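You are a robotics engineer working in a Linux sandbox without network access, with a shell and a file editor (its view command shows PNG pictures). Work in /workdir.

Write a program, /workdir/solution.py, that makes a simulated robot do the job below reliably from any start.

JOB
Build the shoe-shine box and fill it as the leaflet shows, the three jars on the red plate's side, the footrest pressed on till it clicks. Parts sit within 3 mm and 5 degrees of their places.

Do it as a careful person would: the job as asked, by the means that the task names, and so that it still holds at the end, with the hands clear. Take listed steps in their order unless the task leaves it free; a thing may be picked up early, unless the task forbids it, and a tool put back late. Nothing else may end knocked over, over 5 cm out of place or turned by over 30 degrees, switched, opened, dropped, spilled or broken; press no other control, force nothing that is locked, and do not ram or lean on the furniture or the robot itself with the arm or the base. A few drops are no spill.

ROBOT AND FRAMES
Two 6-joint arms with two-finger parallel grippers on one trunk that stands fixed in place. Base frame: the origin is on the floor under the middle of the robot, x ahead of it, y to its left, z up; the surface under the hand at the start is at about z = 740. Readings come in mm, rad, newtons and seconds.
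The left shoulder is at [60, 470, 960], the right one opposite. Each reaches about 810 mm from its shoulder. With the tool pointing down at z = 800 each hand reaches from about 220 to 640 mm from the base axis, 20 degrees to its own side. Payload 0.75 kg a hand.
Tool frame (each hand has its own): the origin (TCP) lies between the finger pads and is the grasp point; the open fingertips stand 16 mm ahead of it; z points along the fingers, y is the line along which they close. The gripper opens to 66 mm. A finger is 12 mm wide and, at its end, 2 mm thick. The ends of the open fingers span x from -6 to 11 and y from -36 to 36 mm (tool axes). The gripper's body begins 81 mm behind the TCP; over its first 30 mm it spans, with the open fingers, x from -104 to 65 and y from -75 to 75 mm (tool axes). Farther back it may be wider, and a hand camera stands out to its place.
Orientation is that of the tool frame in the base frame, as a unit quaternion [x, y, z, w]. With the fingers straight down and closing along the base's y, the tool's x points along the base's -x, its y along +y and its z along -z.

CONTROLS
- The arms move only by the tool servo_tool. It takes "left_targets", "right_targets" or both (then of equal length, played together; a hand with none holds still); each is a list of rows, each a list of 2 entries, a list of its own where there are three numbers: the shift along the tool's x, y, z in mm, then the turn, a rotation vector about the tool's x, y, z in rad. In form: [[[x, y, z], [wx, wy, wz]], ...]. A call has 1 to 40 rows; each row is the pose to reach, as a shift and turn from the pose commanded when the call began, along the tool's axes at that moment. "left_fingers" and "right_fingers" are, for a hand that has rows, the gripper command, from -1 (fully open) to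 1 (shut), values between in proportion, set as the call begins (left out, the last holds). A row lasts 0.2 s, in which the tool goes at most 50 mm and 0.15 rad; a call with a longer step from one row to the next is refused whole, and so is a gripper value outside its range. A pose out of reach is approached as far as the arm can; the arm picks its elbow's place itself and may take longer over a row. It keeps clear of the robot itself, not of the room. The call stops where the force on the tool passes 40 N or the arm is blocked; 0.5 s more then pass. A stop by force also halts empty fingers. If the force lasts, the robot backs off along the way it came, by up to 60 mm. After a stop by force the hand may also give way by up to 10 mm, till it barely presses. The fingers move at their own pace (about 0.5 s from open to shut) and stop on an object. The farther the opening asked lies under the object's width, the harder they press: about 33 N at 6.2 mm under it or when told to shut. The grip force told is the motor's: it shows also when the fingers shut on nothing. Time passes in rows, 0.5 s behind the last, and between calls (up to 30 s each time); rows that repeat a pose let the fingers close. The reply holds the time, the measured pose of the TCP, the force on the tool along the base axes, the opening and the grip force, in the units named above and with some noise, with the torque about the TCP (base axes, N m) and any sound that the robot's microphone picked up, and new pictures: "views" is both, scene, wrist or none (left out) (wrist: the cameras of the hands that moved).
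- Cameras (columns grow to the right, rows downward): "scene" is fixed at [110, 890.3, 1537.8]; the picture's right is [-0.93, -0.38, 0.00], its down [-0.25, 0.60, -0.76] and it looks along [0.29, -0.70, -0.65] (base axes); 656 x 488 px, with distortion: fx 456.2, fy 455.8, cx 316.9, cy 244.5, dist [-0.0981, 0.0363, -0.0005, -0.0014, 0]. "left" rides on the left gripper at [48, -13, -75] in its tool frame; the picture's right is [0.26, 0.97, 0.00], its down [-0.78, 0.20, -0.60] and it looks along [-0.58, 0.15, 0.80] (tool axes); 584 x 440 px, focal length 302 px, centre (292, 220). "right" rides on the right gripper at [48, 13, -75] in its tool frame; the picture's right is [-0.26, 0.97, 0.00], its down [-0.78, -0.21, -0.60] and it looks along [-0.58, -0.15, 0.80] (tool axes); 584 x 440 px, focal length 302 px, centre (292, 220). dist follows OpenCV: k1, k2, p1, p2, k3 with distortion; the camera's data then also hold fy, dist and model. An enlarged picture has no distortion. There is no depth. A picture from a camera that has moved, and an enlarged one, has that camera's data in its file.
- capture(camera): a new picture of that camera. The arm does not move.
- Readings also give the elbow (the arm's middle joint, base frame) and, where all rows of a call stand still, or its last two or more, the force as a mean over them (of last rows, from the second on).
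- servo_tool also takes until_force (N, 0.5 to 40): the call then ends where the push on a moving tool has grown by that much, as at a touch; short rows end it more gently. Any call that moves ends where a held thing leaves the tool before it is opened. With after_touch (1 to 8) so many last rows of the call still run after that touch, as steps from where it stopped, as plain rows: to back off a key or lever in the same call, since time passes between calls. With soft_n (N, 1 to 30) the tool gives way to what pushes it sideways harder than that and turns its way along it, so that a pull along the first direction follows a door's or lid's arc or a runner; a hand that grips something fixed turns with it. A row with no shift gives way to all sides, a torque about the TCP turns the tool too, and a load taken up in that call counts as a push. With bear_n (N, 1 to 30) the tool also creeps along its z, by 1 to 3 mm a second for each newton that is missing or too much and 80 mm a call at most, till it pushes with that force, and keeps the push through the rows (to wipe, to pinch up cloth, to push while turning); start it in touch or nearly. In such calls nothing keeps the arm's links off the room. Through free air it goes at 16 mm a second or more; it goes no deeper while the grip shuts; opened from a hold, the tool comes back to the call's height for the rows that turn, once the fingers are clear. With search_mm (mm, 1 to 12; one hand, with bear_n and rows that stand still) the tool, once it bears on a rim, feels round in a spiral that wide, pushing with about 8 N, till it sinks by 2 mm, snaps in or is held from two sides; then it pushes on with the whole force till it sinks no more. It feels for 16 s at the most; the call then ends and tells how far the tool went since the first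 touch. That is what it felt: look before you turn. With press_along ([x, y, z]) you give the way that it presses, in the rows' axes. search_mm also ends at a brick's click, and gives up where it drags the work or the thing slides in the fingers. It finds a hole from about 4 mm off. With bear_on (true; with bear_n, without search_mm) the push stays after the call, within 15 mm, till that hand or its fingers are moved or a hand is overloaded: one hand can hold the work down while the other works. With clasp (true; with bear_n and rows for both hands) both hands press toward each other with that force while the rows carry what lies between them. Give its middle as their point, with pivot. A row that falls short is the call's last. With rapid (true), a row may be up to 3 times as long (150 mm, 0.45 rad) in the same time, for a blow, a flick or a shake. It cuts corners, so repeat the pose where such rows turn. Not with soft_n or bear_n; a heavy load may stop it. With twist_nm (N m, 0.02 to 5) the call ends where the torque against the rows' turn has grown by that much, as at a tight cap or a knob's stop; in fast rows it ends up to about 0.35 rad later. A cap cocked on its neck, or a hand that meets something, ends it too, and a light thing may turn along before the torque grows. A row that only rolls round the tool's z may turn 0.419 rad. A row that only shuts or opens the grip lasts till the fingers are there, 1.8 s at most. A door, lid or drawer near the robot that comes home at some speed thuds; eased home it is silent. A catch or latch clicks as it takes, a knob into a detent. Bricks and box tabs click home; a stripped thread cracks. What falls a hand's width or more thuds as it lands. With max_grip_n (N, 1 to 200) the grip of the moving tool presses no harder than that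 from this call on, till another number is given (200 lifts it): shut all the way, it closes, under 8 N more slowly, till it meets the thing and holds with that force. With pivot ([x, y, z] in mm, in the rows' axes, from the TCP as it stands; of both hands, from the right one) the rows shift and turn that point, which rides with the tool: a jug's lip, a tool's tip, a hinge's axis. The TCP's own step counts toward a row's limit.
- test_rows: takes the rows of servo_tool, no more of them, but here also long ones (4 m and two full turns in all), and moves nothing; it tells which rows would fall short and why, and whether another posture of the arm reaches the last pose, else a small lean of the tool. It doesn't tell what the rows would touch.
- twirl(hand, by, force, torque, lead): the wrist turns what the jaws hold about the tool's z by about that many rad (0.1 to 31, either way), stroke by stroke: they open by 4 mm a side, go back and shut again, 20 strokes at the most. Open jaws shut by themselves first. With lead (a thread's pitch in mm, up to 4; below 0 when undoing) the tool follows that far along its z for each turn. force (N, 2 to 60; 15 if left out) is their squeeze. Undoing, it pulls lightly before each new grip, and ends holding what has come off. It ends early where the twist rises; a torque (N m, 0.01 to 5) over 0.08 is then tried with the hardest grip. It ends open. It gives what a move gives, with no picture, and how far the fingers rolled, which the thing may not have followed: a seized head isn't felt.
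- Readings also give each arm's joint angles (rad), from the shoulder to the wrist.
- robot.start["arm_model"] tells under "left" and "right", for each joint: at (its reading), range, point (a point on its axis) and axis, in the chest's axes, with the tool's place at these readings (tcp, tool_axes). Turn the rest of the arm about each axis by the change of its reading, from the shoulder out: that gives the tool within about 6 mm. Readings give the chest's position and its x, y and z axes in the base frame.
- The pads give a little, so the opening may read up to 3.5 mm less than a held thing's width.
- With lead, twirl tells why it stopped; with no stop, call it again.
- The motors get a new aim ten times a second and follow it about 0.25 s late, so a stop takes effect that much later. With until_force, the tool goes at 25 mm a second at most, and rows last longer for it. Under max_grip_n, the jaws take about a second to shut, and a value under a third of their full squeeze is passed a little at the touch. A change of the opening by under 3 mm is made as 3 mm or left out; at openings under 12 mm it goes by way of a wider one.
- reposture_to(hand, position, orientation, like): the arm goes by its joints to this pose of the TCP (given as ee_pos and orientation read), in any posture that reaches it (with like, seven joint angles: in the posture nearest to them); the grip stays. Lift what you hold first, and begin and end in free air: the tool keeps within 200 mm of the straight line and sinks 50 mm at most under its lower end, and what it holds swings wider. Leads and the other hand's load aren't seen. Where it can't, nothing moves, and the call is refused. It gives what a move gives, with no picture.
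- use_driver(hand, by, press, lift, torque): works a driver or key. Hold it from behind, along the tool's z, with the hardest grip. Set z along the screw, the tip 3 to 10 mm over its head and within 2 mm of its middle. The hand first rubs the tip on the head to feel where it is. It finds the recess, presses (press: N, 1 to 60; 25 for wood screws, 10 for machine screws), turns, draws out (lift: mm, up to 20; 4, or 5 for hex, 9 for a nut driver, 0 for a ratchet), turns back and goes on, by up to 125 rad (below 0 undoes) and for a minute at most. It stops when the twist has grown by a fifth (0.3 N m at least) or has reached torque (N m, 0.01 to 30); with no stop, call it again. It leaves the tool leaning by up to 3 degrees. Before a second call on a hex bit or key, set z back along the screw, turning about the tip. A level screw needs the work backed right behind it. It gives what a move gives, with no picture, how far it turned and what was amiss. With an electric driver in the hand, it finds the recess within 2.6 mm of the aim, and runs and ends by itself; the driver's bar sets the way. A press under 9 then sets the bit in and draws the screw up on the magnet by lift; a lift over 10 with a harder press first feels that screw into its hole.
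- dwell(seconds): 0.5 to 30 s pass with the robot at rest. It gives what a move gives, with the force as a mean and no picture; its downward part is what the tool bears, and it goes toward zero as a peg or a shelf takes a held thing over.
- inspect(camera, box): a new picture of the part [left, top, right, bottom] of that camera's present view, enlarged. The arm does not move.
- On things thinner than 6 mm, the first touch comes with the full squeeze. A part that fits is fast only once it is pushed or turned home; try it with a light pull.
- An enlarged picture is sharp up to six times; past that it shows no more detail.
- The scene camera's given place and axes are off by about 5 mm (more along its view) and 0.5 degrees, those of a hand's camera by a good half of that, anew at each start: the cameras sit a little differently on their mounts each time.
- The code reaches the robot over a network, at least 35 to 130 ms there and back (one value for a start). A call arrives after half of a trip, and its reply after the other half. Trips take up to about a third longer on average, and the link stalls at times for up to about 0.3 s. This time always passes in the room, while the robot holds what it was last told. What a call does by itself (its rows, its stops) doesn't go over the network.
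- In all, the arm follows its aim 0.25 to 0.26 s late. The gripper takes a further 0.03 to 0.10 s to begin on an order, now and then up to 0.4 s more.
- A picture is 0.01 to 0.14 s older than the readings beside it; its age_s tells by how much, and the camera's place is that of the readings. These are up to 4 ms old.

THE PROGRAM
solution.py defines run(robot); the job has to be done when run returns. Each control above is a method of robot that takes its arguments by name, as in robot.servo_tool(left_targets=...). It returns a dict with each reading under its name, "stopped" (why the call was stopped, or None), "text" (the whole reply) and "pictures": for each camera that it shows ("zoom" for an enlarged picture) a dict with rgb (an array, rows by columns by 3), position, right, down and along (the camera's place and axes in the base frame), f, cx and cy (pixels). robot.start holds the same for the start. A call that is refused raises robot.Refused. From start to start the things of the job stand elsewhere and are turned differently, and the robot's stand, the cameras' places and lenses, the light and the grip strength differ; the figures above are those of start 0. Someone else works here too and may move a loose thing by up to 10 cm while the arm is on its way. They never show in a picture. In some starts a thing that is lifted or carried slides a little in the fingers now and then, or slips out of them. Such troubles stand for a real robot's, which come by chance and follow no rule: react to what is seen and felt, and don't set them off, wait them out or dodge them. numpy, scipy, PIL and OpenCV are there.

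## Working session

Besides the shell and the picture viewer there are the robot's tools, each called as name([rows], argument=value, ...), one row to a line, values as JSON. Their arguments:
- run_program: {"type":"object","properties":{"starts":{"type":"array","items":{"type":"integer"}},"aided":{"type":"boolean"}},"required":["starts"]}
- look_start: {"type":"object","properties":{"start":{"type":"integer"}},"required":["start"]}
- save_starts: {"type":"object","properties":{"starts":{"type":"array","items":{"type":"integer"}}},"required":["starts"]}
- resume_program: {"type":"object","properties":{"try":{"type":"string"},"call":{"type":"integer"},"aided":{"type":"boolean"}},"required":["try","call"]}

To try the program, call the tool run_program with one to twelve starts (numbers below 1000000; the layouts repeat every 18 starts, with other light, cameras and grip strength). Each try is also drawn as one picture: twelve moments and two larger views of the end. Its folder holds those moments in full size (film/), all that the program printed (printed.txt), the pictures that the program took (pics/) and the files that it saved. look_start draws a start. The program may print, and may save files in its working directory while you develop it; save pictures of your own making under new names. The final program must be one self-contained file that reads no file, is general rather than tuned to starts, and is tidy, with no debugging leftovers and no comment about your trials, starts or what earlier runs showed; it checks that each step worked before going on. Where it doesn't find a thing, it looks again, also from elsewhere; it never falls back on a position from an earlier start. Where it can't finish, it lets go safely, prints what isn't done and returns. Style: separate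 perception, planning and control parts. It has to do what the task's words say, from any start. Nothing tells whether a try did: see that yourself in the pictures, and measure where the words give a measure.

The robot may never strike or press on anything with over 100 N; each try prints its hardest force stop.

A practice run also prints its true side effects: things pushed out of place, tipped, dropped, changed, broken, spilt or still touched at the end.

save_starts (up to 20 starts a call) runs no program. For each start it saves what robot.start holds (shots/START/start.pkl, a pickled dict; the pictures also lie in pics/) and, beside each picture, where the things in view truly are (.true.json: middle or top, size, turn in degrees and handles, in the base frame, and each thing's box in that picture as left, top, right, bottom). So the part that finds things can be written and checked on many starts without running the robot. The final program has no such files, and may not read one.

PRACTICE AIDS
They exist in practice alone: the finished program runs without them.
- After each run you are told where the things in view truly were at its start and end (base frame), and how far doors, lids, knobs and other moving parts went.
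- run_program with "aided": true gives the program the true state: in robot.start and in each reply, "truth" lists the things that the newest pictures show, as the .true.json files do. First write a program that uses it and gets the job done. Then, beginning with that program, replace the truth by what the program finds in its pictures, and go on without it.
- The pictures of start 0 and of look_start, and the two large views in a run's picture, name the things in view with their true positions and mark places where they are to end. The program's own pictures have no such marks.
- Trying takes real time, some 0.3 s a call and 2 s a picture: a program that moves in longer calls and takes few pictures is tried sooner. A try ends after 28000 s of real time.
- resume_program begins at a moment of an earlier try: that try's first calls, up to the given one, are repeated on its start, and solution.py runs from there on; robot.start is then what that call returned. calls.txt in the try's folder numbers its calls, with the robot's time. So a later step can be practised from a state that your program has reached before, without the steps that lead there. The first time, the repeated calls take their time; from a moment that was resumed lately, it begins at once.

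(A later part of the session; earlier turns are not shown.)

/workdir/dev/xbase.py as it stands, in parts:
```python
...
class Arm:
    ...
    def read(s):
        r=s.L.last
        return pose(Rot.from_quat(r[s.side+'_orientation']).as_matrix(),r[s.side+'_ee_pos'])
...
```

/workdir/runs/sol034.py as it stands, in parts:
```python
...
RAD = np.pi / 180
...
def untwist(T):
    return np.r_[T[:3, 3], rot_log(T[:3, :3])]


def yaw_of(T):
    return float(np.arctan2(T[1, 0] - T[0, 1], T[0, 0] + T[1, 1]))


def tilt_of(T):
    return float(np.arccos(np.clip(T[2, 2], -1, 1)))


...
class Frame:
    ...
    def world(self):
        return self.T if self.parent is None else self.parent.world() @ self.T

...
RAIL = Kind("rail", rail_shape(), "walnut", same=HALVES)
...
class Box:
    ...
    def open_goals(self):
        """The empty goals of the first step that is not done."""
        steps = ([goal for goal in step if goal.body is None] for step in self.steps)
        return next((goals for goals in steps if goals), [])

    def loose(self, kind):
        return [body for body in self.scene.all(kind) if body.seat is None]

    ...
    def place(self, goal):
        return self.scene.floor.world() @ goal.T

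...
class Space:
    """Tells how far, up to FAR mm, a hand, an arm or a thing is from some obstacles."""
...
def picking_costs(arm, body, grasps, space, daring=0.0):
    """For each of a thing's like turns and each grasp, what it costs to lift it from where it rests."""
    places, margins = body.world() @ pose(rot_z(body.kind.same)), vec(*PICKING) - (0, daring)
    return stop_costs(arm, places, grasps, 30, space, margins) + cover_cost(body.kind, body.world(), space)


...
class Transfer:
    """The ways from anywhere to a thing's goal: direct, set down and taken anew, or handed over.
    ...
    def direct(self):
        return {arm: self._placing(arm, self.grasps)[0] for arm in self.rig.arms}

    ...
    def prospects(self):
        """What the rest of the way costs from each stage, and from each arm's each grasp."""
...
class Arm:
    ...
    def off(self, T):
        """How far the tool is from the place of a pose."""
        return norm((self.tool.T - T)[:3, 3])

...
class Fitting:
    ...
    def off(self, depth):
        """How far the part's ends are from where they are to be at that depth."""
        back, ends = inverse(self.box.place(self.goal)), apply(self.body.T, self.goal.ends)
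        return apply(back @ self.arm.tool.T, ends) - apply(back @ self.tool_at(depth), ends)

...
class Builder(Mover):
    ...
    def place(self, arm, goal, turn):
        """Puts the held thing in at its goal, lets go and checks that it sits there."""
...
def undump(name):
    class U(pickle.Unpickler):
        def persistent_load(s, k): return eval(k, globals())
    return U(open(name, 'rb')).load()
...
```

```bash
cd /workdir; cat src/i_transfer.py
```

```text
# ======================================================================================
# Planning: by which hands and grasps a thing gets to its goal
# ======================================================================================

REGRASP_COST, HANDOVER_COST = 4.0, 12.0
MEETING_PLACES = ((380, 0, 960), (380, 0, 1030))
STAGE_RISE = 45.0
AHEAD, AT_HAND, AT_LAST, PICKING = (0.08, 1.5), (0.03, 0.0), (0.0, -1.5), (0.0, 1.5)


def stop_costs(arm, places, grasps, rise, space, margins=AHEAD):
    """For each place and grasp, what it costs to take or leave a thing there: going along the
    fingers with the hand open, and straight up or down by `rise` with it shut. The `margins` are
    the least room that the joints (at the place) and the hand have to keep."""
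    reserve, least = margins
    poses = (places[..., None, :, :] @ np.array([g.T for g in grasps]))
    widths, openings = (np.broadcast_to([getattr(g, size) for g in grasps], poses.shape[:-2])
                        for size in ("width", "opening"))
    stations = [(poses, openings), (poses @ shift(z=-BACK_OFF), openings), (shift(z=rise + 10) @ poses, widths),
                (poses @ shift(z=-BACK_OFF / 2), openings), (shift(z=rise / 2) @ poses, widths)]
    ease, room = np.where(poses[..., 2, 2] < -0.25, 1.0, -1.0), np.full(widths.shape, Space.FAR)
    for (T, _), slack in zip(stations, (-reserve, 0.0, 0.0)):
        live = ease > 0
        ease[live] = np.minimum(ease[live], joint_room(arm.tool.readings_for(T[live])) + slack)
    for T, gap in stations:
        live = (ease > 0) & (room > least)
        room[live] = np.minimum(room[live], space.hand(T[live], gap[live]))
    costs = 2 * ramp(ease, 0.27, 0) ** 2 + 2 * ramp(ease, 0.05, 0) + 2 * ramp(room, 7, 1.5) ** 2
    costs += 2.5 * (1 + poses[..., 2, 2])
    return np.where((ease > 0) & (room > least), costs, np.inf)


def cover_cost(kind, place, space):
    """Nothing, or no end of cost if something stands in the way straight over a thing's place."""
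    return np.inf if space.shape(shift(z=vec(52, 64)) @ place, kind.shape, 5).min() < -1.5 else 0.0


def picking_costs(arm, body, grasps, space, daring=0.0):
    """For each of a thing's like turns and each grasp, what it costs to lift it from where it rests."""
    places, margins = body.world() @ pose(rot_z(body.kind.same)), vec(*PICKING) - (0, daring)
    return stop_costs(arm, places, grasps, 30, space, margins) + cover_cost(body.kind, body.world(), space)


def placing_costs(arm, floor, goal, grasps, space, margins=AHEAD):
    """For each grasp, what it costs to put a thing in at its goal, and how it is turned there.

    A round thing may be set down a little tilted, as it rights itself.
    """
    tilts = vec(0, -3.5, 3.5, -7, 7) * RAD if goal.kind.round else vec(0)
    turns = shift(z=23 * np.abs(tilts)) @ pose(rot_z(goal.kind.same))[:, None] @ pose(rot_x(tilts))
    turns = turns.reshape(-1, 4, 4)
    costs = stop_costs(arm, floor @ goal.T @ turns, grasps, goal.rise, space, margins) + 0.3 * turns[:, 2, 3:] ** 2
    costs += cover_cost(goal.kind, floor @ goal.T, space)
    return costs.min(0) + [g.cost for g in grasps], turns[costs.argmin(0)]


def goal_costs(arms, floor, goals, some):
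    """What it would cost to fill some of the goals, each in its turn, with the floor at that pose."""
    built, costs = [Body(FLOOR, floor)], {}
    for goal in goals:
        if goal in some:
            costs[goal] = min(placing_costs(arm, floor, goal, grasps_of(goal.kind), Space(built))[0].min() for arm in arms)
        built.append(Body(goal.kind, floor @ goal.T))
    return costs


def floor_move(arms, scene, goals):
    """How far to draw the floor so that all goals are in reach, and which rails are in its way."""
    def trouble(costs):
        return sum(np.clip(cost - 2.2, 0, 10) for cost in costs.values())

    floor = scene.floor.world()
    costs = goal_costs(arms, floor, goals, goals)
    hard = [goal for goal in goals if costs[goal] > 2.2]
    options = [(trouble(costs) - 2.5, vec(0, 0), [])]
    for length, bearing in itertools.product((25, 40, 55, 70), vec(0, -30, 30, -60, 60) * RAD):
        offset = -length * vec(np.cos(bearing), np.sin(bearing))
        there = shift(*offset) @ floor
        near = [body for body in scene.things if body is not scene.floor and Space([body], ()).shape(
            there[None], FLOOR.shape, 8)[0] < (27 if body.kind in (RAIL, *BOARDS) else 12)]
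        effort = length / 40 + 0.7 * len(near)
        movable = all(body.kind is RAIL and body.world()[0, 3] + offset[0] > 272 for body in near)
        if movable and effort < min(option[0] for option in options):
            options.append((effort + trouble(goal_costs(arms, there, goals, hard)), offset, near))
    for _, offset, near in sorted(options, key=lambda option: option[0]):
        if not offset.any() or max(goal_costs(arms, shift(*offset) @ floor, goals, goals).values()) < np.inf:
            return offset, near


class Transfer:
    """The ways from anywhere to a thing's goal: direct, set down and taken anew, or handed over.

    They are worked out for the scene as it is, or as it will be `after` another transfer.
    """

    def __init__(self, planner, body, goal, after=None):
        self.planner, self.rig, self.scene, self.body, self.goal = planner, planner.rig, planner.scene, body, goal
        self.others = planner.standing(body)
        if after is not None:
            self.others.remove(after.body)
            self.others.append(Body(after.goal.kind, self.scene.floor.world() @ after.goal.T))
        self.space, self.grasps = Space(self.others), grasps_of(body.kind)
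        self.turns = pose(rot_z(body.kind.same))

    def direct(self):
        return {arm: self._placing(arm, self.grasps)[0] for arm in self.rig.arms}

    def _placing(self, arm, grasps, margins=AHEAD):
        return placing_costs(arm, self.scene.floor.world(), self.goal, grasps, self.space, margins)

    def stages(self):
        """Poses on the table or the box's floor, between the arms or by the nearer one, where the thing can be left."""
        kind, floor = self.body.kind, self.scene.floor
        attitudes = [rot_z(yaw) for yaw in np.arange(0, 2 * np.pi / len(kind.same) - 1e-6, np.pi / 6)]
        if tilt_of(self.body.world()) > 0.8 and kind is POST:
            attitudes += [rot_z(yaw) @ rot_y(np.pi / 2) @ rot_z(side) for yaw in np.arange(8) * np.pi / 4 for side in QUARTERS]
        x, y = np.mgrid[290:520:12, -160:161 + 380 * (kind in BOARDS):16].reshape(2, -1)
        between, shoulder = np.abs(y) < 161, SHOULDER["left"]
        reach = np.hypot(x - shoulder[0], np.where(between, np.abs(y), -y) + shoulder[1])
        on_floor = Space([b for b in self.others if b is not floor], ())
        on_table = Space(self.others + self.scene.rack, ())
        stages = []
        for attitude in attitudes:
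            poses = shift(x, y) @ resting(kind, attitude, TABLE_Z)
            corners = apply(poses, list(itertools.product(*zip(kind.shape.low, kind.shape.high))))
            local = apply(inverse(floor.world()), corners)[..., :2]
            over = between & ((np.abs(local) < (140, 68)).all((1, 2)) | (np.abs(local.mean(1)) < (80, 35)).all(1))
            beside = ~over & self.scene.on_table(corners).all(1)
            poses[over, 2, 3] += floor.world()[2, 3] - TABLE_Z
            room = np.zeros(len(poses))
            for some, space in ((over, on_floor), (beside, on_table)):
                room[some] = np.minimum(*(space.shape(shift(z=z) @ poses[some], kind.shape, 8) for z in (0, 35)))
            for some in np.array([over, beside & between, beside & ~between]) & (room > 7):
                if some.any():
                    stages.append(poses[some][(reach - 4 * room)[some].argmin()])
        return np.reshape(stages, (-1, 4, 4))

    def _stage_stops(self, arm, grasps, margins=AHEAD):
        return stop_costs(arm, self.stages[:, None] @ self.turns, grasps, STAGE_RISE, self.space, margins)

    def prospects(self):
        """What the rest of the way costs from each stage, and from each arm's each grasp."""
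        holding = np.array([g.cost for g in self.grasps])
        stops = {arm: self._stage_stops(arm, self.grasps).min(1) for arm in self.rig.arms}
        onward = dict(self.direct)
        for _ in range(3):
            staged = REGRASP_COST + np.min([(stops[arm] + onward[arm]).min(1) for arm in onward], axis=0)
            for arm in onward:
                by_stage = (stops[arm] + staged[:, None]).min(0, initial=np.inf) + holding
                onward[arm] = np.minimum(self.direct[arm], by_stage)
        return staged, onward

    def handover(self, giver, given):
        """How the other hand can take the thing from a grasp: cost, its grasp, the giver's pose."""
        taker, shape = self.rig.other(giver), self.body.shape
        hand = Space([Body(FINGER[sign], given.T @ shift(y=sign * gap / 2)) for sign in (-1, 1)
                      for gap in (given.width, given.opening)] + [Body(PALM, given.T)], ())
        headings = HANDED[giver.side] * vec(20, 45, 70, 95, 120) * RAD
        attitudes = tool_turn(headings[:, None], vec(10, 30, 50, 70, 90) * RAD)[:, :, None] @ rot_z(np.arange(12) * np.pi / 6)
        tools = pose(attitudes.reshape(-1, 1, 3, 3), MEETING_PLACES).reshape(-1, 4, 4)
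        tools = tools @ pose(p=-apply(inverse(given.T), shape.middle))
        ease = joint_room(giver.tool.readings_for(tools))
        usable = ease > 0.1
        usable[usable] = np.minimum(self.space.hand(tools[usable], given.width),
                                    self.space.shape(tools[usable] @ inverse(given.T), shape, 8)) > 20
        tools, ease, costs = tools[usable], ease[usable], self.prospects[1][taker]
        for k in np.argsort(costs)[:np.isfinite(costs).sum()]:
            for turn in self.turns[::1 + len(self.turns) // 12]:
                grasp = Grasp(turn @ self.grasps[k].T, self.grasps[k].width)
                way = grasp.T @ shift(z=-BACK_OFF * vec(0, 0.5, 1))
                if len(tools) and hand.hand(way, grasp.opening).min() > 10:
                    taking = (tools @ inverse(given.T))[:, None] @ way
                    both = np.minimum(ease, joint_room(taker.tool.readings_for(taking)).min(1))
                    best = both.argmax()
                    if both[best] > 0.1 and self.space.hand(taking[best], grasp.opening).min() > 20:
                        return HANDOVER_COST + costs[k], grasp, tools[best]
        return np.inf, None, None

    def pickup(self, direct_only, without=()):
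        """The best way to take the thing from where it rests, if some others were gone: cost, arm and grasp."""
        space = Space([body for body in self.others if body not in without])
        stops = {arm: picking_costs(arm, self.body, self.grasps, space, self.planner.daring) for arm in self.rig.arms}

        def options(onward):
            for arm, costs in stops.items():
                total = costs.min(0) + onward[arm] + self.planner.whim * self.planner.rng.random(len(self.grasps))
                for k in np.argsort(total)[:6]:
                    grasp = self.grasps[k]
                    yield total[k], arm, Grasp(self.turns[costs[:, k].argmin()] @ grasp.T, grasp.width)

        def cheapest(some):
            return min(some, key=lambda option: option[0])

        best = cheapest(options(self.direct))
        if direct_only:
            return best
        best = cheapest(options(self.prospects[1]))
        if best[0] == np.inf:
            holding = dict.fromkeys(stops, [g.cost for g in self.grasps])
            best = cheapest([best] + [(cost + self.handover(arm, grasp)[0], arm, grasp)
                                      for cost, arm, grasp in options(holding) if cost < np.inf])
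        return best

    def best_stage(self, arm, onward=0.0):
        """Where the thing in a hand can best be left, if going on from each stage costs that much: cost, pose."""
        costs = self._stage_stops(arm, [arm.grasp], AT_HAND)[..., 0] + np.reshape(onward, (-1, 1))
        if not np.isfinite(costs).any():
            return np.inf, None
        stage, turn = np.unravel_index(costs.argmin(), costs.shape)
        return costs.min(), self.stages[stage] @ self.turns[turn]

    def next_move(self, arm):
        """What to do with the thing in a hand: ("place", its turn at the goal), ("stage", a pose),
        ("hand over", (the other hand's grasp, this hand's pose)) or (None, None)."""
        cost, turn = (column[0] for column in self._placing(arm, [arm.grasp], AT_HAND))
        staged, stage = (np.inf, None) if cost < 2 * REGRASP_COST else self.best_stage(arm, self.prospects[0])
        if min(cost, staged) < np.inf:
            return ("place", turn) if cost <= staged else ("stage", stage)
        cost, *meeting = self.handover(arm, arm.grasp)
        return ("hand over", meeting) if cost < np.inf else (None, None)


def starts(planner, box, goals):
    """The ways to begin on one of some goals, the best first; each is an arm, a grasp and a transfer."""
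    def ranked(transfers, direct_only, limit):
        options = [(*transfer.pickup(direct_only), transfer) for transfer in transfers]
        return [option[1:] for option in sorted(options, key=lambda option: option[0]) if option[0] < limit]

    for kind in dict.fromkeys(goal.kind for goal in goals):
        transfers = {goal: [Transfer(planner, body, goal) for body in box.loose(kind)]
                     for goal in goals if goal.kind is kind}
        yield from ranked(itertools.chain(*transfers.values()), True, REGRASP_COST)
        for some in transfers.values():
            yield from ranked(some, False, np.inf)


def leaves_a_way(planner, box, goals, transfer):
    """Whether the second long panel, which the handle board hems in, can still be placed after a transfer."""
    rest = [Transfer(planner, body, goal, transfer) for goal in goals for body in box.loose(LONG_PANEL)
            if goal.kind is LONG_PANEL and goal is not transfer.goal and body is not transfer.body]
    return all(other.pickup(False)[0] < np.inf for other in rest)


def side_move(planner, body, places):
    """The best way to set a thing down at one of some places: cost, arm, grasp and place."""
    grasps, turns, space = grasps_of(body.kind), pose(rot_z(body.kind.same)), Space(planner.standing(body))
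    best = np.inf, None, None, None
    for arm in planner.rig.arms:
        picking = picking_costs(arm, body, grasps, space) + [grasp.cost for grasp in grasps]
        for rank, place in enumerate(places if np.isfinite(picking).any() else ()):
            leaving = stop_costs(arm, place @ turns, grasps, 30, space)
            costs = picking + (leaving.min(0) if body.kind.round else leaving) + 0.1 * rank
            turn, k = np.unravel_index(costs.argmin(), costs.shape)
            if costs.min() < best[0]:
                back = turns[leaving[:, k].argmin()] @ inverse(turns[turn]) if body.kind.round else np.eye(4)
                best = costs.min(), arm, Grasp(turns[turn] @ grasps[k].T, grasps[k].width), place @ back
    return best


def hindrance(planner, box, goals):
    """A thing that can be moved and is one of the fewest that keep a thing of the step from being taken."""
    transfers = [Transfer(planner, body, goal) for goal in goals for body in box.loose(goal.kind)]
    for count, transfer in itertools.product((1, 2, 3), transfers):
        near = sorted((b for b in transfer.others if b.kind in NEEDED and (b.seat is None or b.kind.round)),
                      key=lambda b: norm(b.world()[:3, 3] - transfer.body.world()[:3, 3] + (70, 0, 0)))
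        for some in itertools.combinations(near[:5], count):
            if transfer.pickup(False, some)[0] < np.inf:
                for body in some:
                    if side_move(planner, body, planner.free_places(body))[0] < np.inf:
                        return body
    return None
```

```bash
cd /workdir; for d in runs/034* runs/035*; do python3 - $d <<'E'
import sys,json,time
L=open(sys.argv[1]+'/log.jsonl').read().splitlines()
a,b=json.loads(L[0]),json.loads(L[-1])
print(sys.argv[1],time.strftime('%H:%M',time.gmtime(a['wall'])),time.strftime('%H:%M',time.gmtime(b['wall'])),round((b['wall']-a['wall'])/60))
E
done; cat dev/off.py; cat src/c_parts.py | sed -n 1,186p
```

```text
runs/034_start56 02:19 03:05 46
runs/034_start59 02:19 03:06 47
runs/034_start60 02:19 03:06 47
runs/034_start61 02:19 03:01 42
runs/035_start62 03:19 04:02 42
runs/035_start63 03:19 04:05 46
runs/035_start64 03:20 03:54 34
runs/035_start69 03:19 04:01 42
runs/035_start71 03:19 04:03 44
runs/035_start84 03:20 04:10 50
# offline helpers on top of the real code
import glob,json,pickle,sys,time
exec(compile(''.join(open(f).read() for f in sorted(glob.glob('/workdir/src/*.py'))),'/tmp/all.py','exec'))
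open('/tmp/all.py','w').write(''.join(open(f).read() for f in sorted(glob.glob('/workdir/src/*.py'))))
np.set_printoptions(suppress=True,linewidth=200,precision=2)
def load(run,start=None):
    d=glob.glob(f'/workdir/runs/{run:03d}_*'+('' if start is None else f't{start}'))[0]; out={}; last=None
    for l in open(d+'/log.jsonl'):
        e=json.loads(l); e['dir']=d
        if 'left_ee_pos' in e['r']: last=e['r']
        e['state']=last; out[e['n']]=e
    return out
def data(e):
    cam=list(e['r']['pics'])[0]; p=dict(e['r']['pics'][cam]); p['rgb']=cv2.imread(f"{e['dir']}/p{e['n']:04d}_{cam}.png")[:,:,::-1]; return p
def draw(pic,bodies,blockers,k=1,text='',gain=1.3):
    im=(255*(pic.smooth.clip(0,255)/255.)**(1/gain)).astype(np.uint8)[:,:,::-1].copy()
    if k!=1: im=cv2.resize(im,None,fx=k,fy=k,interpolation=cv2.INTER_CUBIC)
    for b in bodies:
        E=Edges(pic,b,b.world(),blockers)
        if not len(E): continue
        o,c=E.nearest(2)
        for u,t,a,w in zip(E.pixels,E.along,o,c):
            p,q=[tuple((((u+s*1.2*t+.5)*k-.5)*16).round().astype(int)) for s in(-1,1)]
            cv2.line(im,p,q,(0,255,255) if abs(a)<1 and w>.3 else (255,0,255),1,cv2.LINE_8,4)
    cv2.putText(im,text,(3,14),0,0.5,(255,255,255)); return im
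def sheet(ims,cols=3,name='a'):
    h=max(i.shape[0] for i in ims); w=max(i.shape[1] for i in ims); W=np.zeros((h*((len(ims)+cols-1)//cols),w*cols,3),np.uint8)
    for k,i in enumerate(ims): W[h*(k//cols):h*(k//cols)+i.shape[0],w*(k%cols):w*(k%cols)+i.shape[1]]=i
    cv2.imwrite(f'/workdir/dev/v/{name}.png',W)
def truth(start):
    seen={}
    for c in ['scene','left','right']:
        for t in json.load(open(f'/workdir/shots/{start%18}/pics/000_{c}.true.json'))['things']: seen[(t['name'],tuple(t['centre']))]=t
    return list(seen.values())
class Fake:
    Refused=Exception
    def __init__(s,r): s.start=r
exec(open('/workdir/dev/rec.py').read().split('def checkpoint')[0])
def cases(pattern,kinds=None):
    for d in sorted(glob.glob('/workdir/runs/'+pattern)):
        if not os.path.exists(d+'/cases.pkl'): continue
        f=open(d+'/cases.pkl','rb'); L={}
        for l in open(d+'/log.jsonl'):
            if '"pics": {"' in l: e=json.loads(l); e['dir']=d; L[e['n']]=e
        while 1:
            try: c=pickle.load(f)
            except EOFError: break
            if c['n'] in L and c['me']>=0 and (kinds is None or any(k in c['kind'] for k in kinds)): c['e']=L[c['n']]; c['id']='%s:%d'%(d.split('start')[-1],c['n']); c['zoom']=c['e']['call']=='inspect'; yield c
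def setup(c):
    K={v.name:v for v in globals().values() if isinstance(v,Kind)}; cam=Camera(c['cam'],None); cam.grey=c['grey']
    pic=Picture(data(c['e']),cam,[Body(eval(k),T) for k,T in c['screens']]); pic.grey=c['grey']; things=[Body(K[k],T) for k,T,_ in c['things']]
    for b,t in zip(things,c['things']):
        if t[2]: b.attach(things[0])
    return pic,things[c['me']],things
def crop(pic,m,k=330,text='',marks=True):
    px=np.vstack([e.pixels for e in m.edges]); c=(px.min(0)+px.max(0))/2; s=k/(np.ptp(px,axis=0).max()*1.25+10); A=np.array([[s,0,k/2-s*c[0]],[0,s,k/2-s*c[1]]])
    im=cv2.warpAffine((255*(pic.smooth.clip(0,255)/255.)**.65).astype(np.uint8)[:,:,::-1],A,(k,k),flags=cv2.INTER_CUBIC)
    for u,t,w in zip(px,np.vstack([e.along for e in m.edges]),m.fits if marks else []):
        p,q=[tuple(((A@np.r_[u+g*1.5/s*t,1])*16).round().astype(int)) for g in(-1,1)]; cv2.line(im,p,q,(0,255,255) if w>.3 else (255,0,255),1,cv2.LINE_8,4)
    cv2.putText(im,text,(3,14),0,.45,(255,255,255)); return im


# ======================================================================================
# The kit
# ======================================================================================

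TABLE_Z = 740.0
RACK_PITCH, RACK_BASE = 40.0, 6.0
WALL = 46.0
POST_X, POST_Y, DIVIDER_X = 125.0, 78.0, 40.0
ITEM_X, ITEM_Y = 80.0, 39.0
QUARTERS = np.arange(4) * np.pi / 2
HALVES = np.arange(2) * np.pi


def square(x, y, half, z0, z1):
    return x - half, x + half, y - half, y + half, z0, z1


def floor_shape():
    holes = [square(x, y, 7.4, -12, 0) for x in (-POST_X, POST_X) for y in (-POST_Y, POST_Y)]
    return Shape().carved([(-145, 145, -98, 98, -17, 0)], holes).done()


def post_shape():
    shape = Shape().carved([square(0, 0, 14, 0, 46), square(0, 0, 6.9, -12, 0)],
                           [(8, 14, -5.6, 5.6, 0, 46), (-5.6, 5.6, 8, 14, 0, 46)])
    return shape.lathe([(46, 4.5), (56.5, 4.5), (58, 3)]).done()


def panel_shape(half, grooves, width):
    return Shape().carved([(-half, half, -5, 5, 0, WALL)],
                          [(x - width / 2, x + width / 2, 1, 5, 0, WALL) for x in grooves]).done()


def divider_shape():
    return Shape().carved([(-76.5, 76.5, -3, 3, 0, WALL)], [(-5.6, 5.6, -3, 3, 22, WALL)]).done()


def handle_shape():
    slots = [(x - 3.6, x + 3.6, -5, 5, 0, 23.2) for x in (-DIVIDER_X, DIVIDER_X)]
    return Shape().carved([(-123.5, 123.5, -5, 5, 0, WALL), (-80, 80, -5, 5, 0, 125), (-30, 30, -5, 5, 0, 135)],
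                          slots + [(-42, 42, -5, 5, 74, 102)]).done()


def rail_shape():
    shape = Shape().carved([(-95, 95, -14, 14, 0, 12)])
    return shape.ring(12, -5.2, -POST_Y).ring(12, -5.2, POST_Y).done()


def container_shape(label, *profile):
    """A round container whose label begins at that height."""
    return Shape().lathe(profile).ring(label, profile[1][1], facing=-1).done()


def footrest_shape():
    half = np.array([(-99.8, 12), (-98.9, 16.4), (-96.3, 20.9), (-88.4, 23.2), (-18.6, 19.6), (50, 28.5),
                     (93.7, 21.2), (99.8, 17.1), (103.4, 12.2), (105, 3)])
    rim = np.r_[half * (1, -1), half[::-1]]
    shape = Shape().outline(rim, 21).outline(rim, 12.5, facing=-1).round_off()
    for part in (rim[rim[:, 0] <= -18.6], rim[rim[:, 0] >= -18.6]):
        shape.solid([(x, y, z) for x, y in part for z in (12.5, 21)])
    for x in (-80, -66, -52, 30, 44, 58, 72):
        shape.outline(vec((-1, -1), (1, -1), (1, 1), (-1, 1)) * (3.1, 19) + (x, 0), 22.9)
    return shape.carved([(-60, 60, -16.1, 16.1, 0, 11.7)], [(-30.6, 30.6, -5.6, 5.6, 0, 10)]).done()


def holder_shape():
    holes = [square(x, 0, 8, 3, 16) for x in (-90, -30, 30, 90)]
    return Shape().carved([(-108.3, 108.3, -22, 22, 0, 16)], holes).done()


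def leaflet_shape():
    sheet = np.array([(0, -215, 2), (0, 215, 2), (147, 215, 257), (147, -215, 257)])
    shape = Shape().solid(np.r_[sheet, sheet + (4, 0, -2)])
    for a, b in zip(sheet, np.roll(sheet, 1, axis=0)):
        shape.line(a, b, (a + b) / 2 - sheet.mean(0))
    return shape.done()


class Kind:
    """What the things of one name have in common.

    `same` lists the turns about z that leave such a thing as it is (None: it is round), and `alike`
    those that change only a detail. `band` is the range of heights over which it has its colour.
    `falls` are the rolls, in degrees, at which it can come to lie. `chance` is the share of its
    edges that may seem to fit a picture where it is not.
    """

    def __init__(self, name, shape, colour, same=(0.0,), alike=(0.0,), band=(-99, 999), falls=(90,), chance=0.35):
        self.name, self.shape, self.colour, self.band, self.falls = name, shape, colour, band, falls
        self.round = same is None
        self.same = np.arange(24) * np.pi / 12 if self.round else np.array(same)
        self.alike = np.array(alike)
        self.roughness, self.chance = (0.3, 0.19) if self.round else (0.12, chance)

    def turns(self):
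        """The look-alike turns as poses, for some kinds also those that are upside down."""
        turns = pose(rot_z(self.alike))
        return np.r_[turns, upturned(self, turns)] if self in ALIKE_UPSIDE_DOWN else turns

    def common(self):
        """The edge points that all the look-alike turns share."""
        points = self.shape.points
        return KDTree(points[KDTree(points).query(apply(self.turns, points))[0].max(0) < 1.5])


def upturned(kind, T):
    """The pose of a thing that fills the same room as at T, but the other way up."""
    return T @ pose(p=kind.shape.middle) @ pose(rot_y(np.pi)) @ pose(p=-kind.shape.middle)


JAR_SHAPE = container_shape(7.8, (0, 20.6), (2.1, 22.6), (47.1, 22.6), (47.1, 23.5), (60.5, 23.5), (62, 21.9))
BOTTLE_SHAPE = container_shape(15.0, (0, 20.2), (2.2, 21.7), (73.2, 21.7), (84.5, 11.8), (100.6, 11.8), (102, 10.4))
BRUSH_SHAPE = Shape().lathe([(0, 20.5), (19, 20.5)]).lathe(
    [(19, 22.5), (28.6, 22.5), (32, 19), (32, 9), (54.4, 9), (60.5, 14.9), (72.8, 14.9), (80, 8.1)]).done()
CAN_SHAPE = container_shape(12.7, (0, 19.8), (2, 21.7), (71, 21.7), (74, 21.1), (98.6, 21.1), (102, 17.8))
FLOOR = Kind("box floor", floor_shape(), "tan", alike=HALVES, chance=0.28)
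POST = Kind("corner post", post_shape(), "walnut", alike=QUARTERS, band=(-99, 46.5), chance=0.3)
LONG_PANEL = Kind("long panel", panel_shape(116.5, (-DIVIDER_X, DIVIDER_X), 7.2), "green", alike=HALVES)
SHORT_PANEL = Kind("short panel", panel_shape(69.5, (0,), 11.2), "green", alike=HALVES)
DIVIDER = Kind("divider", divider_shape(), "tan", same=HALVES, falls=(90, 180))
HANDLE = Kind("handle board", handle_shape(), "tan", same=HALVES)
RAIL = Kind("rail", rail_shape(), "walnut", same=HALVES)
BLACK_JAR = Kind("black jar", JAR_SHAPE, "black", None, band=(7, 999), falls=(89, 180))
BROWN_JAR = Kind("brown jar", JAR_SHAPE, "brown", None, band=(7, 999), falls=(89, 180))
WHITE_JAR = Kind("white jar", JAR_SHAPE, "white", None, band=(7, 999), falls=(89, 180))
BOTTLE = Kind("bottle", BOTTLE_SHAPE, "blue", None, band=(9, 999))
BRUSH = Kind("brush", BRUSH_SHAPE, "tan", None, falls=(85, 100))
CAN = Kind("can", CAN_SHAPE, "red", None, band=(9, 999))
FOOTREST = Kind("footrest", footrest_shape(), "walnut", alike=HALVES, band=(12, 22), falls=(50, 90, 180))
HOLDER = Kind("post holder", holder_shape(), "tan", same=HALVES, falls=())
LEAFLET = Kind("leaflet", leaflet_shape(), "white")
RACK = Kind("rack", Shape().block((-75, 75, -26, 26, -RACK_BASE, 20)).done(), "tan")
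BOARDS = (LONG_PANEL, SHORT_PANEL, DIVIDER, HANDLE)
REVERSIBLE = (LONG_PANEL, SHORT_PANEL, RAIL)
ALIKE_UPSIDE_DOWN = (POST, DIVIDER, BLACK_JAR, BROWN_JAR, WHITE_JAR, CAN)
KIT = {LONG_PANEL: 2, SHORT_PANEL: 2, HANDLE: 1, DIVIDER: 2, LEAFLET: 1, HOLDER: 1, FOOTREST: 1, RAIL: 2,
       BOTTLE: 1, CAN: 1, BRUSH: 1, BROWN_JAR: 1, BLACK_JAR: 1, POST: 4, WHITE_JAR: 1}
NEEDED = {kind: number for kind, number in KIT.items() if kind not in (LEAFLET, HOLDER)}
FINGER = {sign: Kind("finger", shape, "black") for sign, shape in FINGER_SHAPES.items()}
PALM = Kind("palm", PALM_SHAPE, "black")
LOWER_LINK = Kind("forearm", FOREARM_SHAPE, "black")
UPPER_LINK = Kind("upper arm", UPPER_ARM_SHAPE, "black")


class Body(Frame):
    """A thing of some kind at some pose. One that is built in has a `seat` in its parent's frame,
    and the covariance `play` round it. `misses` counts the latest pictures that failed to show it."""

    seat = play = None
    turn_evidence, misses = 0.0, 0

    def __init__(self, kind, T=None, parent=None):
        super().__init__(T, parent)
        self.kind, self.shape = kind, kind.shape

    def home(self):
        """The pose round which it is to be looked for."""
        return self.world() if self.seat is None else self.parent.world() @ self.seat

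    def slack(self):
        """The covariance of a move from there that it may have made since it was last seen."""
        if self.seat is not None:
            return self.play + (self.kind is RAIL) * leeway(0, 0, 3.5, 1.3, 2, 0)
        if self.kind is FLOOR:
            return leeway(5, 5, 0.1, 0.05, 0.05, 2)
        if self.parent is None:
            return level_doubt(self.T, 6, 0.5, 0.5, 6)
        if isinstance(self.parent, Body):
            return leeway(3, 3, 0.2, 0.15, 0.15, 0) if self.kind.round else wobble(self, 4)
        return swivel(self, 3) + leeway(4, 0.7, 4, 1.5, 0, 1.5, at=inverse(self.T))


def wobble(body, size):
    """The covariance of a move that takes a body's corners about `size` mm from their places."""
    x, y, z = np.maximum(-body.shape.low, body.shape.high)
    angles = size / np.maximum(np.hypot((y, x, x), (z, z, y)), 40) / RAD
    return leeway(0.7 * size, 0.7 * size, 0.5 * size, *angles)


def swivel(held, times=1.0):
    """The covariance of the move that a light knock gives a thing between the fingertips."""
    return times ** 2 * leeway(0.3, 0.06, 0.3, 0.13, 2.5, 0.13, at=inverse(held.T) @ shift(2.5, 0, 11))
```

```bash
cd /workdir; cat > dev/t1.py <<'E'
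exec(open('/workdir/dev/off.py').read())
M=undump('/workdir/runs/035_start64/ck0684.pkl')
for b in M.scene.things: print(b.kind.name, untwist(b.world())[:0], b.world()[:3,3], round(yaw_of(b.world())/RAD), round(tilt_of(b.world())/RAD), b.seat is not None)
goals=M.box.open_goals(); rail=M.box.loose(RAIL)[0]
t=Transfer(M.planner,rail,goals[0])
print('goal',M.box.place(goals[0])[:3,3])
for arm in M.arms:
    pc=picking_costs(arm,rail,t.grasps,t.space)
    pc0=picking_costs(arm,rail,t.grasps,Space([]))
    print(arm.side,'pick',np.isfinite(pc).sum(),np.isfinite(pc0).sum(),'direct',np.isfinite(t.direct[arm]).sum(),'onward',np.isfinite(t.prospects[1][arm]).sum())
print('stages',len(t.stages))
E
python3 dev/t1.py; python3 dev/show.py 1 2 035:64:790r 2>/dev/null; ls runs/035_start64 | grep -v "^p0\|^ck" ; ls runs/035_start64/pics | head -5; head -c 600 runs/035_start64/calls.txt
```

```text
box floor [] [496.79  -3.27 760.1 ] -88 0 False
long panel [] [418.57  -6.55 759.76] -88 0 True
long panel [] [576.18  -0.9  759.49] 92 0 True
short panel [] [ 501.94 -128.64  759.72] 3 0 True
short panel [] [491.4  122.19 760.18] -178 1 True
handle board [] [496.67  -3.32 760.09] -88 0 True
divider [] [495.12  36.52 760.14] 2 0 True
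divider [] [498.27 -43.4  760.03] 2 1 True
leaflet [] [665.44  97.69 740.86] -4 0 False
post holder [] [ 391.01 -340.88  740.81] 90 0 False
footrest [] [ 308.14 -393.94  739.78] -100 0 False
rail [] [492.36 121.3  805.98] 2 0 True
rail [] [269.54 -95.22 740.03] 90 0 False
bottle [] [ 578.3  -309.21  740.29] 0 0 False
can [] [ 736.76 -385.61  738.39] 0 0 False
brush [] [ 662.16 -340.13  740.45] 0 0 False
brown jar [] [ 512.8  -422.26  739.46] 0 0 False
black jar [] [ 549.74 -505.73  739.01] 0 0 False
corner post [] [ 423.65 -131.5   759.74] 2 0 True
corner post [] [413.74 119.49 759.67] -88 0 True
corner post [] [ 581.42 -125.37  759.65] 92 0 True
corner post [] [570.5  125.76 759.64] -178 0 True
white jar [] [ 697.44 -235.14  740.44] 0 0 False
goal [ 501.75 -128.19  806.07]
left pick 0 0 direct 0 onward 54
right pick 0 0 direct 48 onward 76
stages 4
calls.txt
cases.pkl
edges.pkl
film
film.png
log.jsonl
pics
printed.txt
say.txt
search705.pkl
search725.pkl
search771.pkl
search790.pkl
see.txt
solution.py
000_left.json
000_left.png
000_right.json
000_right.png
000_scene.json
1 0.8 s reposture_to
2 3.2 s servo_tool
3 4.1 s reposture_to
4 6.3 s servo_tool
5 6.4 s capture
6 8.2 s servo_tool
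7 8.3 s capture
8 10.2 s servo_tool
9 10.3 s capture
10 12.5 s servo_tool
11 12.6 s capture
12 15.7 s servo_tool
13 15.8 s capture
14 18.2 s servo_tool
15 18.3 s capture
16 20.4 s servo_tool
17 20.5 s capture
18 22.3 s servo_tool
19 22.4 s capture
20 25.5 s servo_tool
21 25.6 s capture
22 28.6 s servo_tool
23 28.7 s capture
24 31.6 s servo_tool
25 31.7 s capture
26 36.0 s servo_tool
27 39.2 s servo_tool
28 39.3 s capture
29 41.7 s servo_tool
30 41.8 s capture
31 43.7 s servo_tool
```

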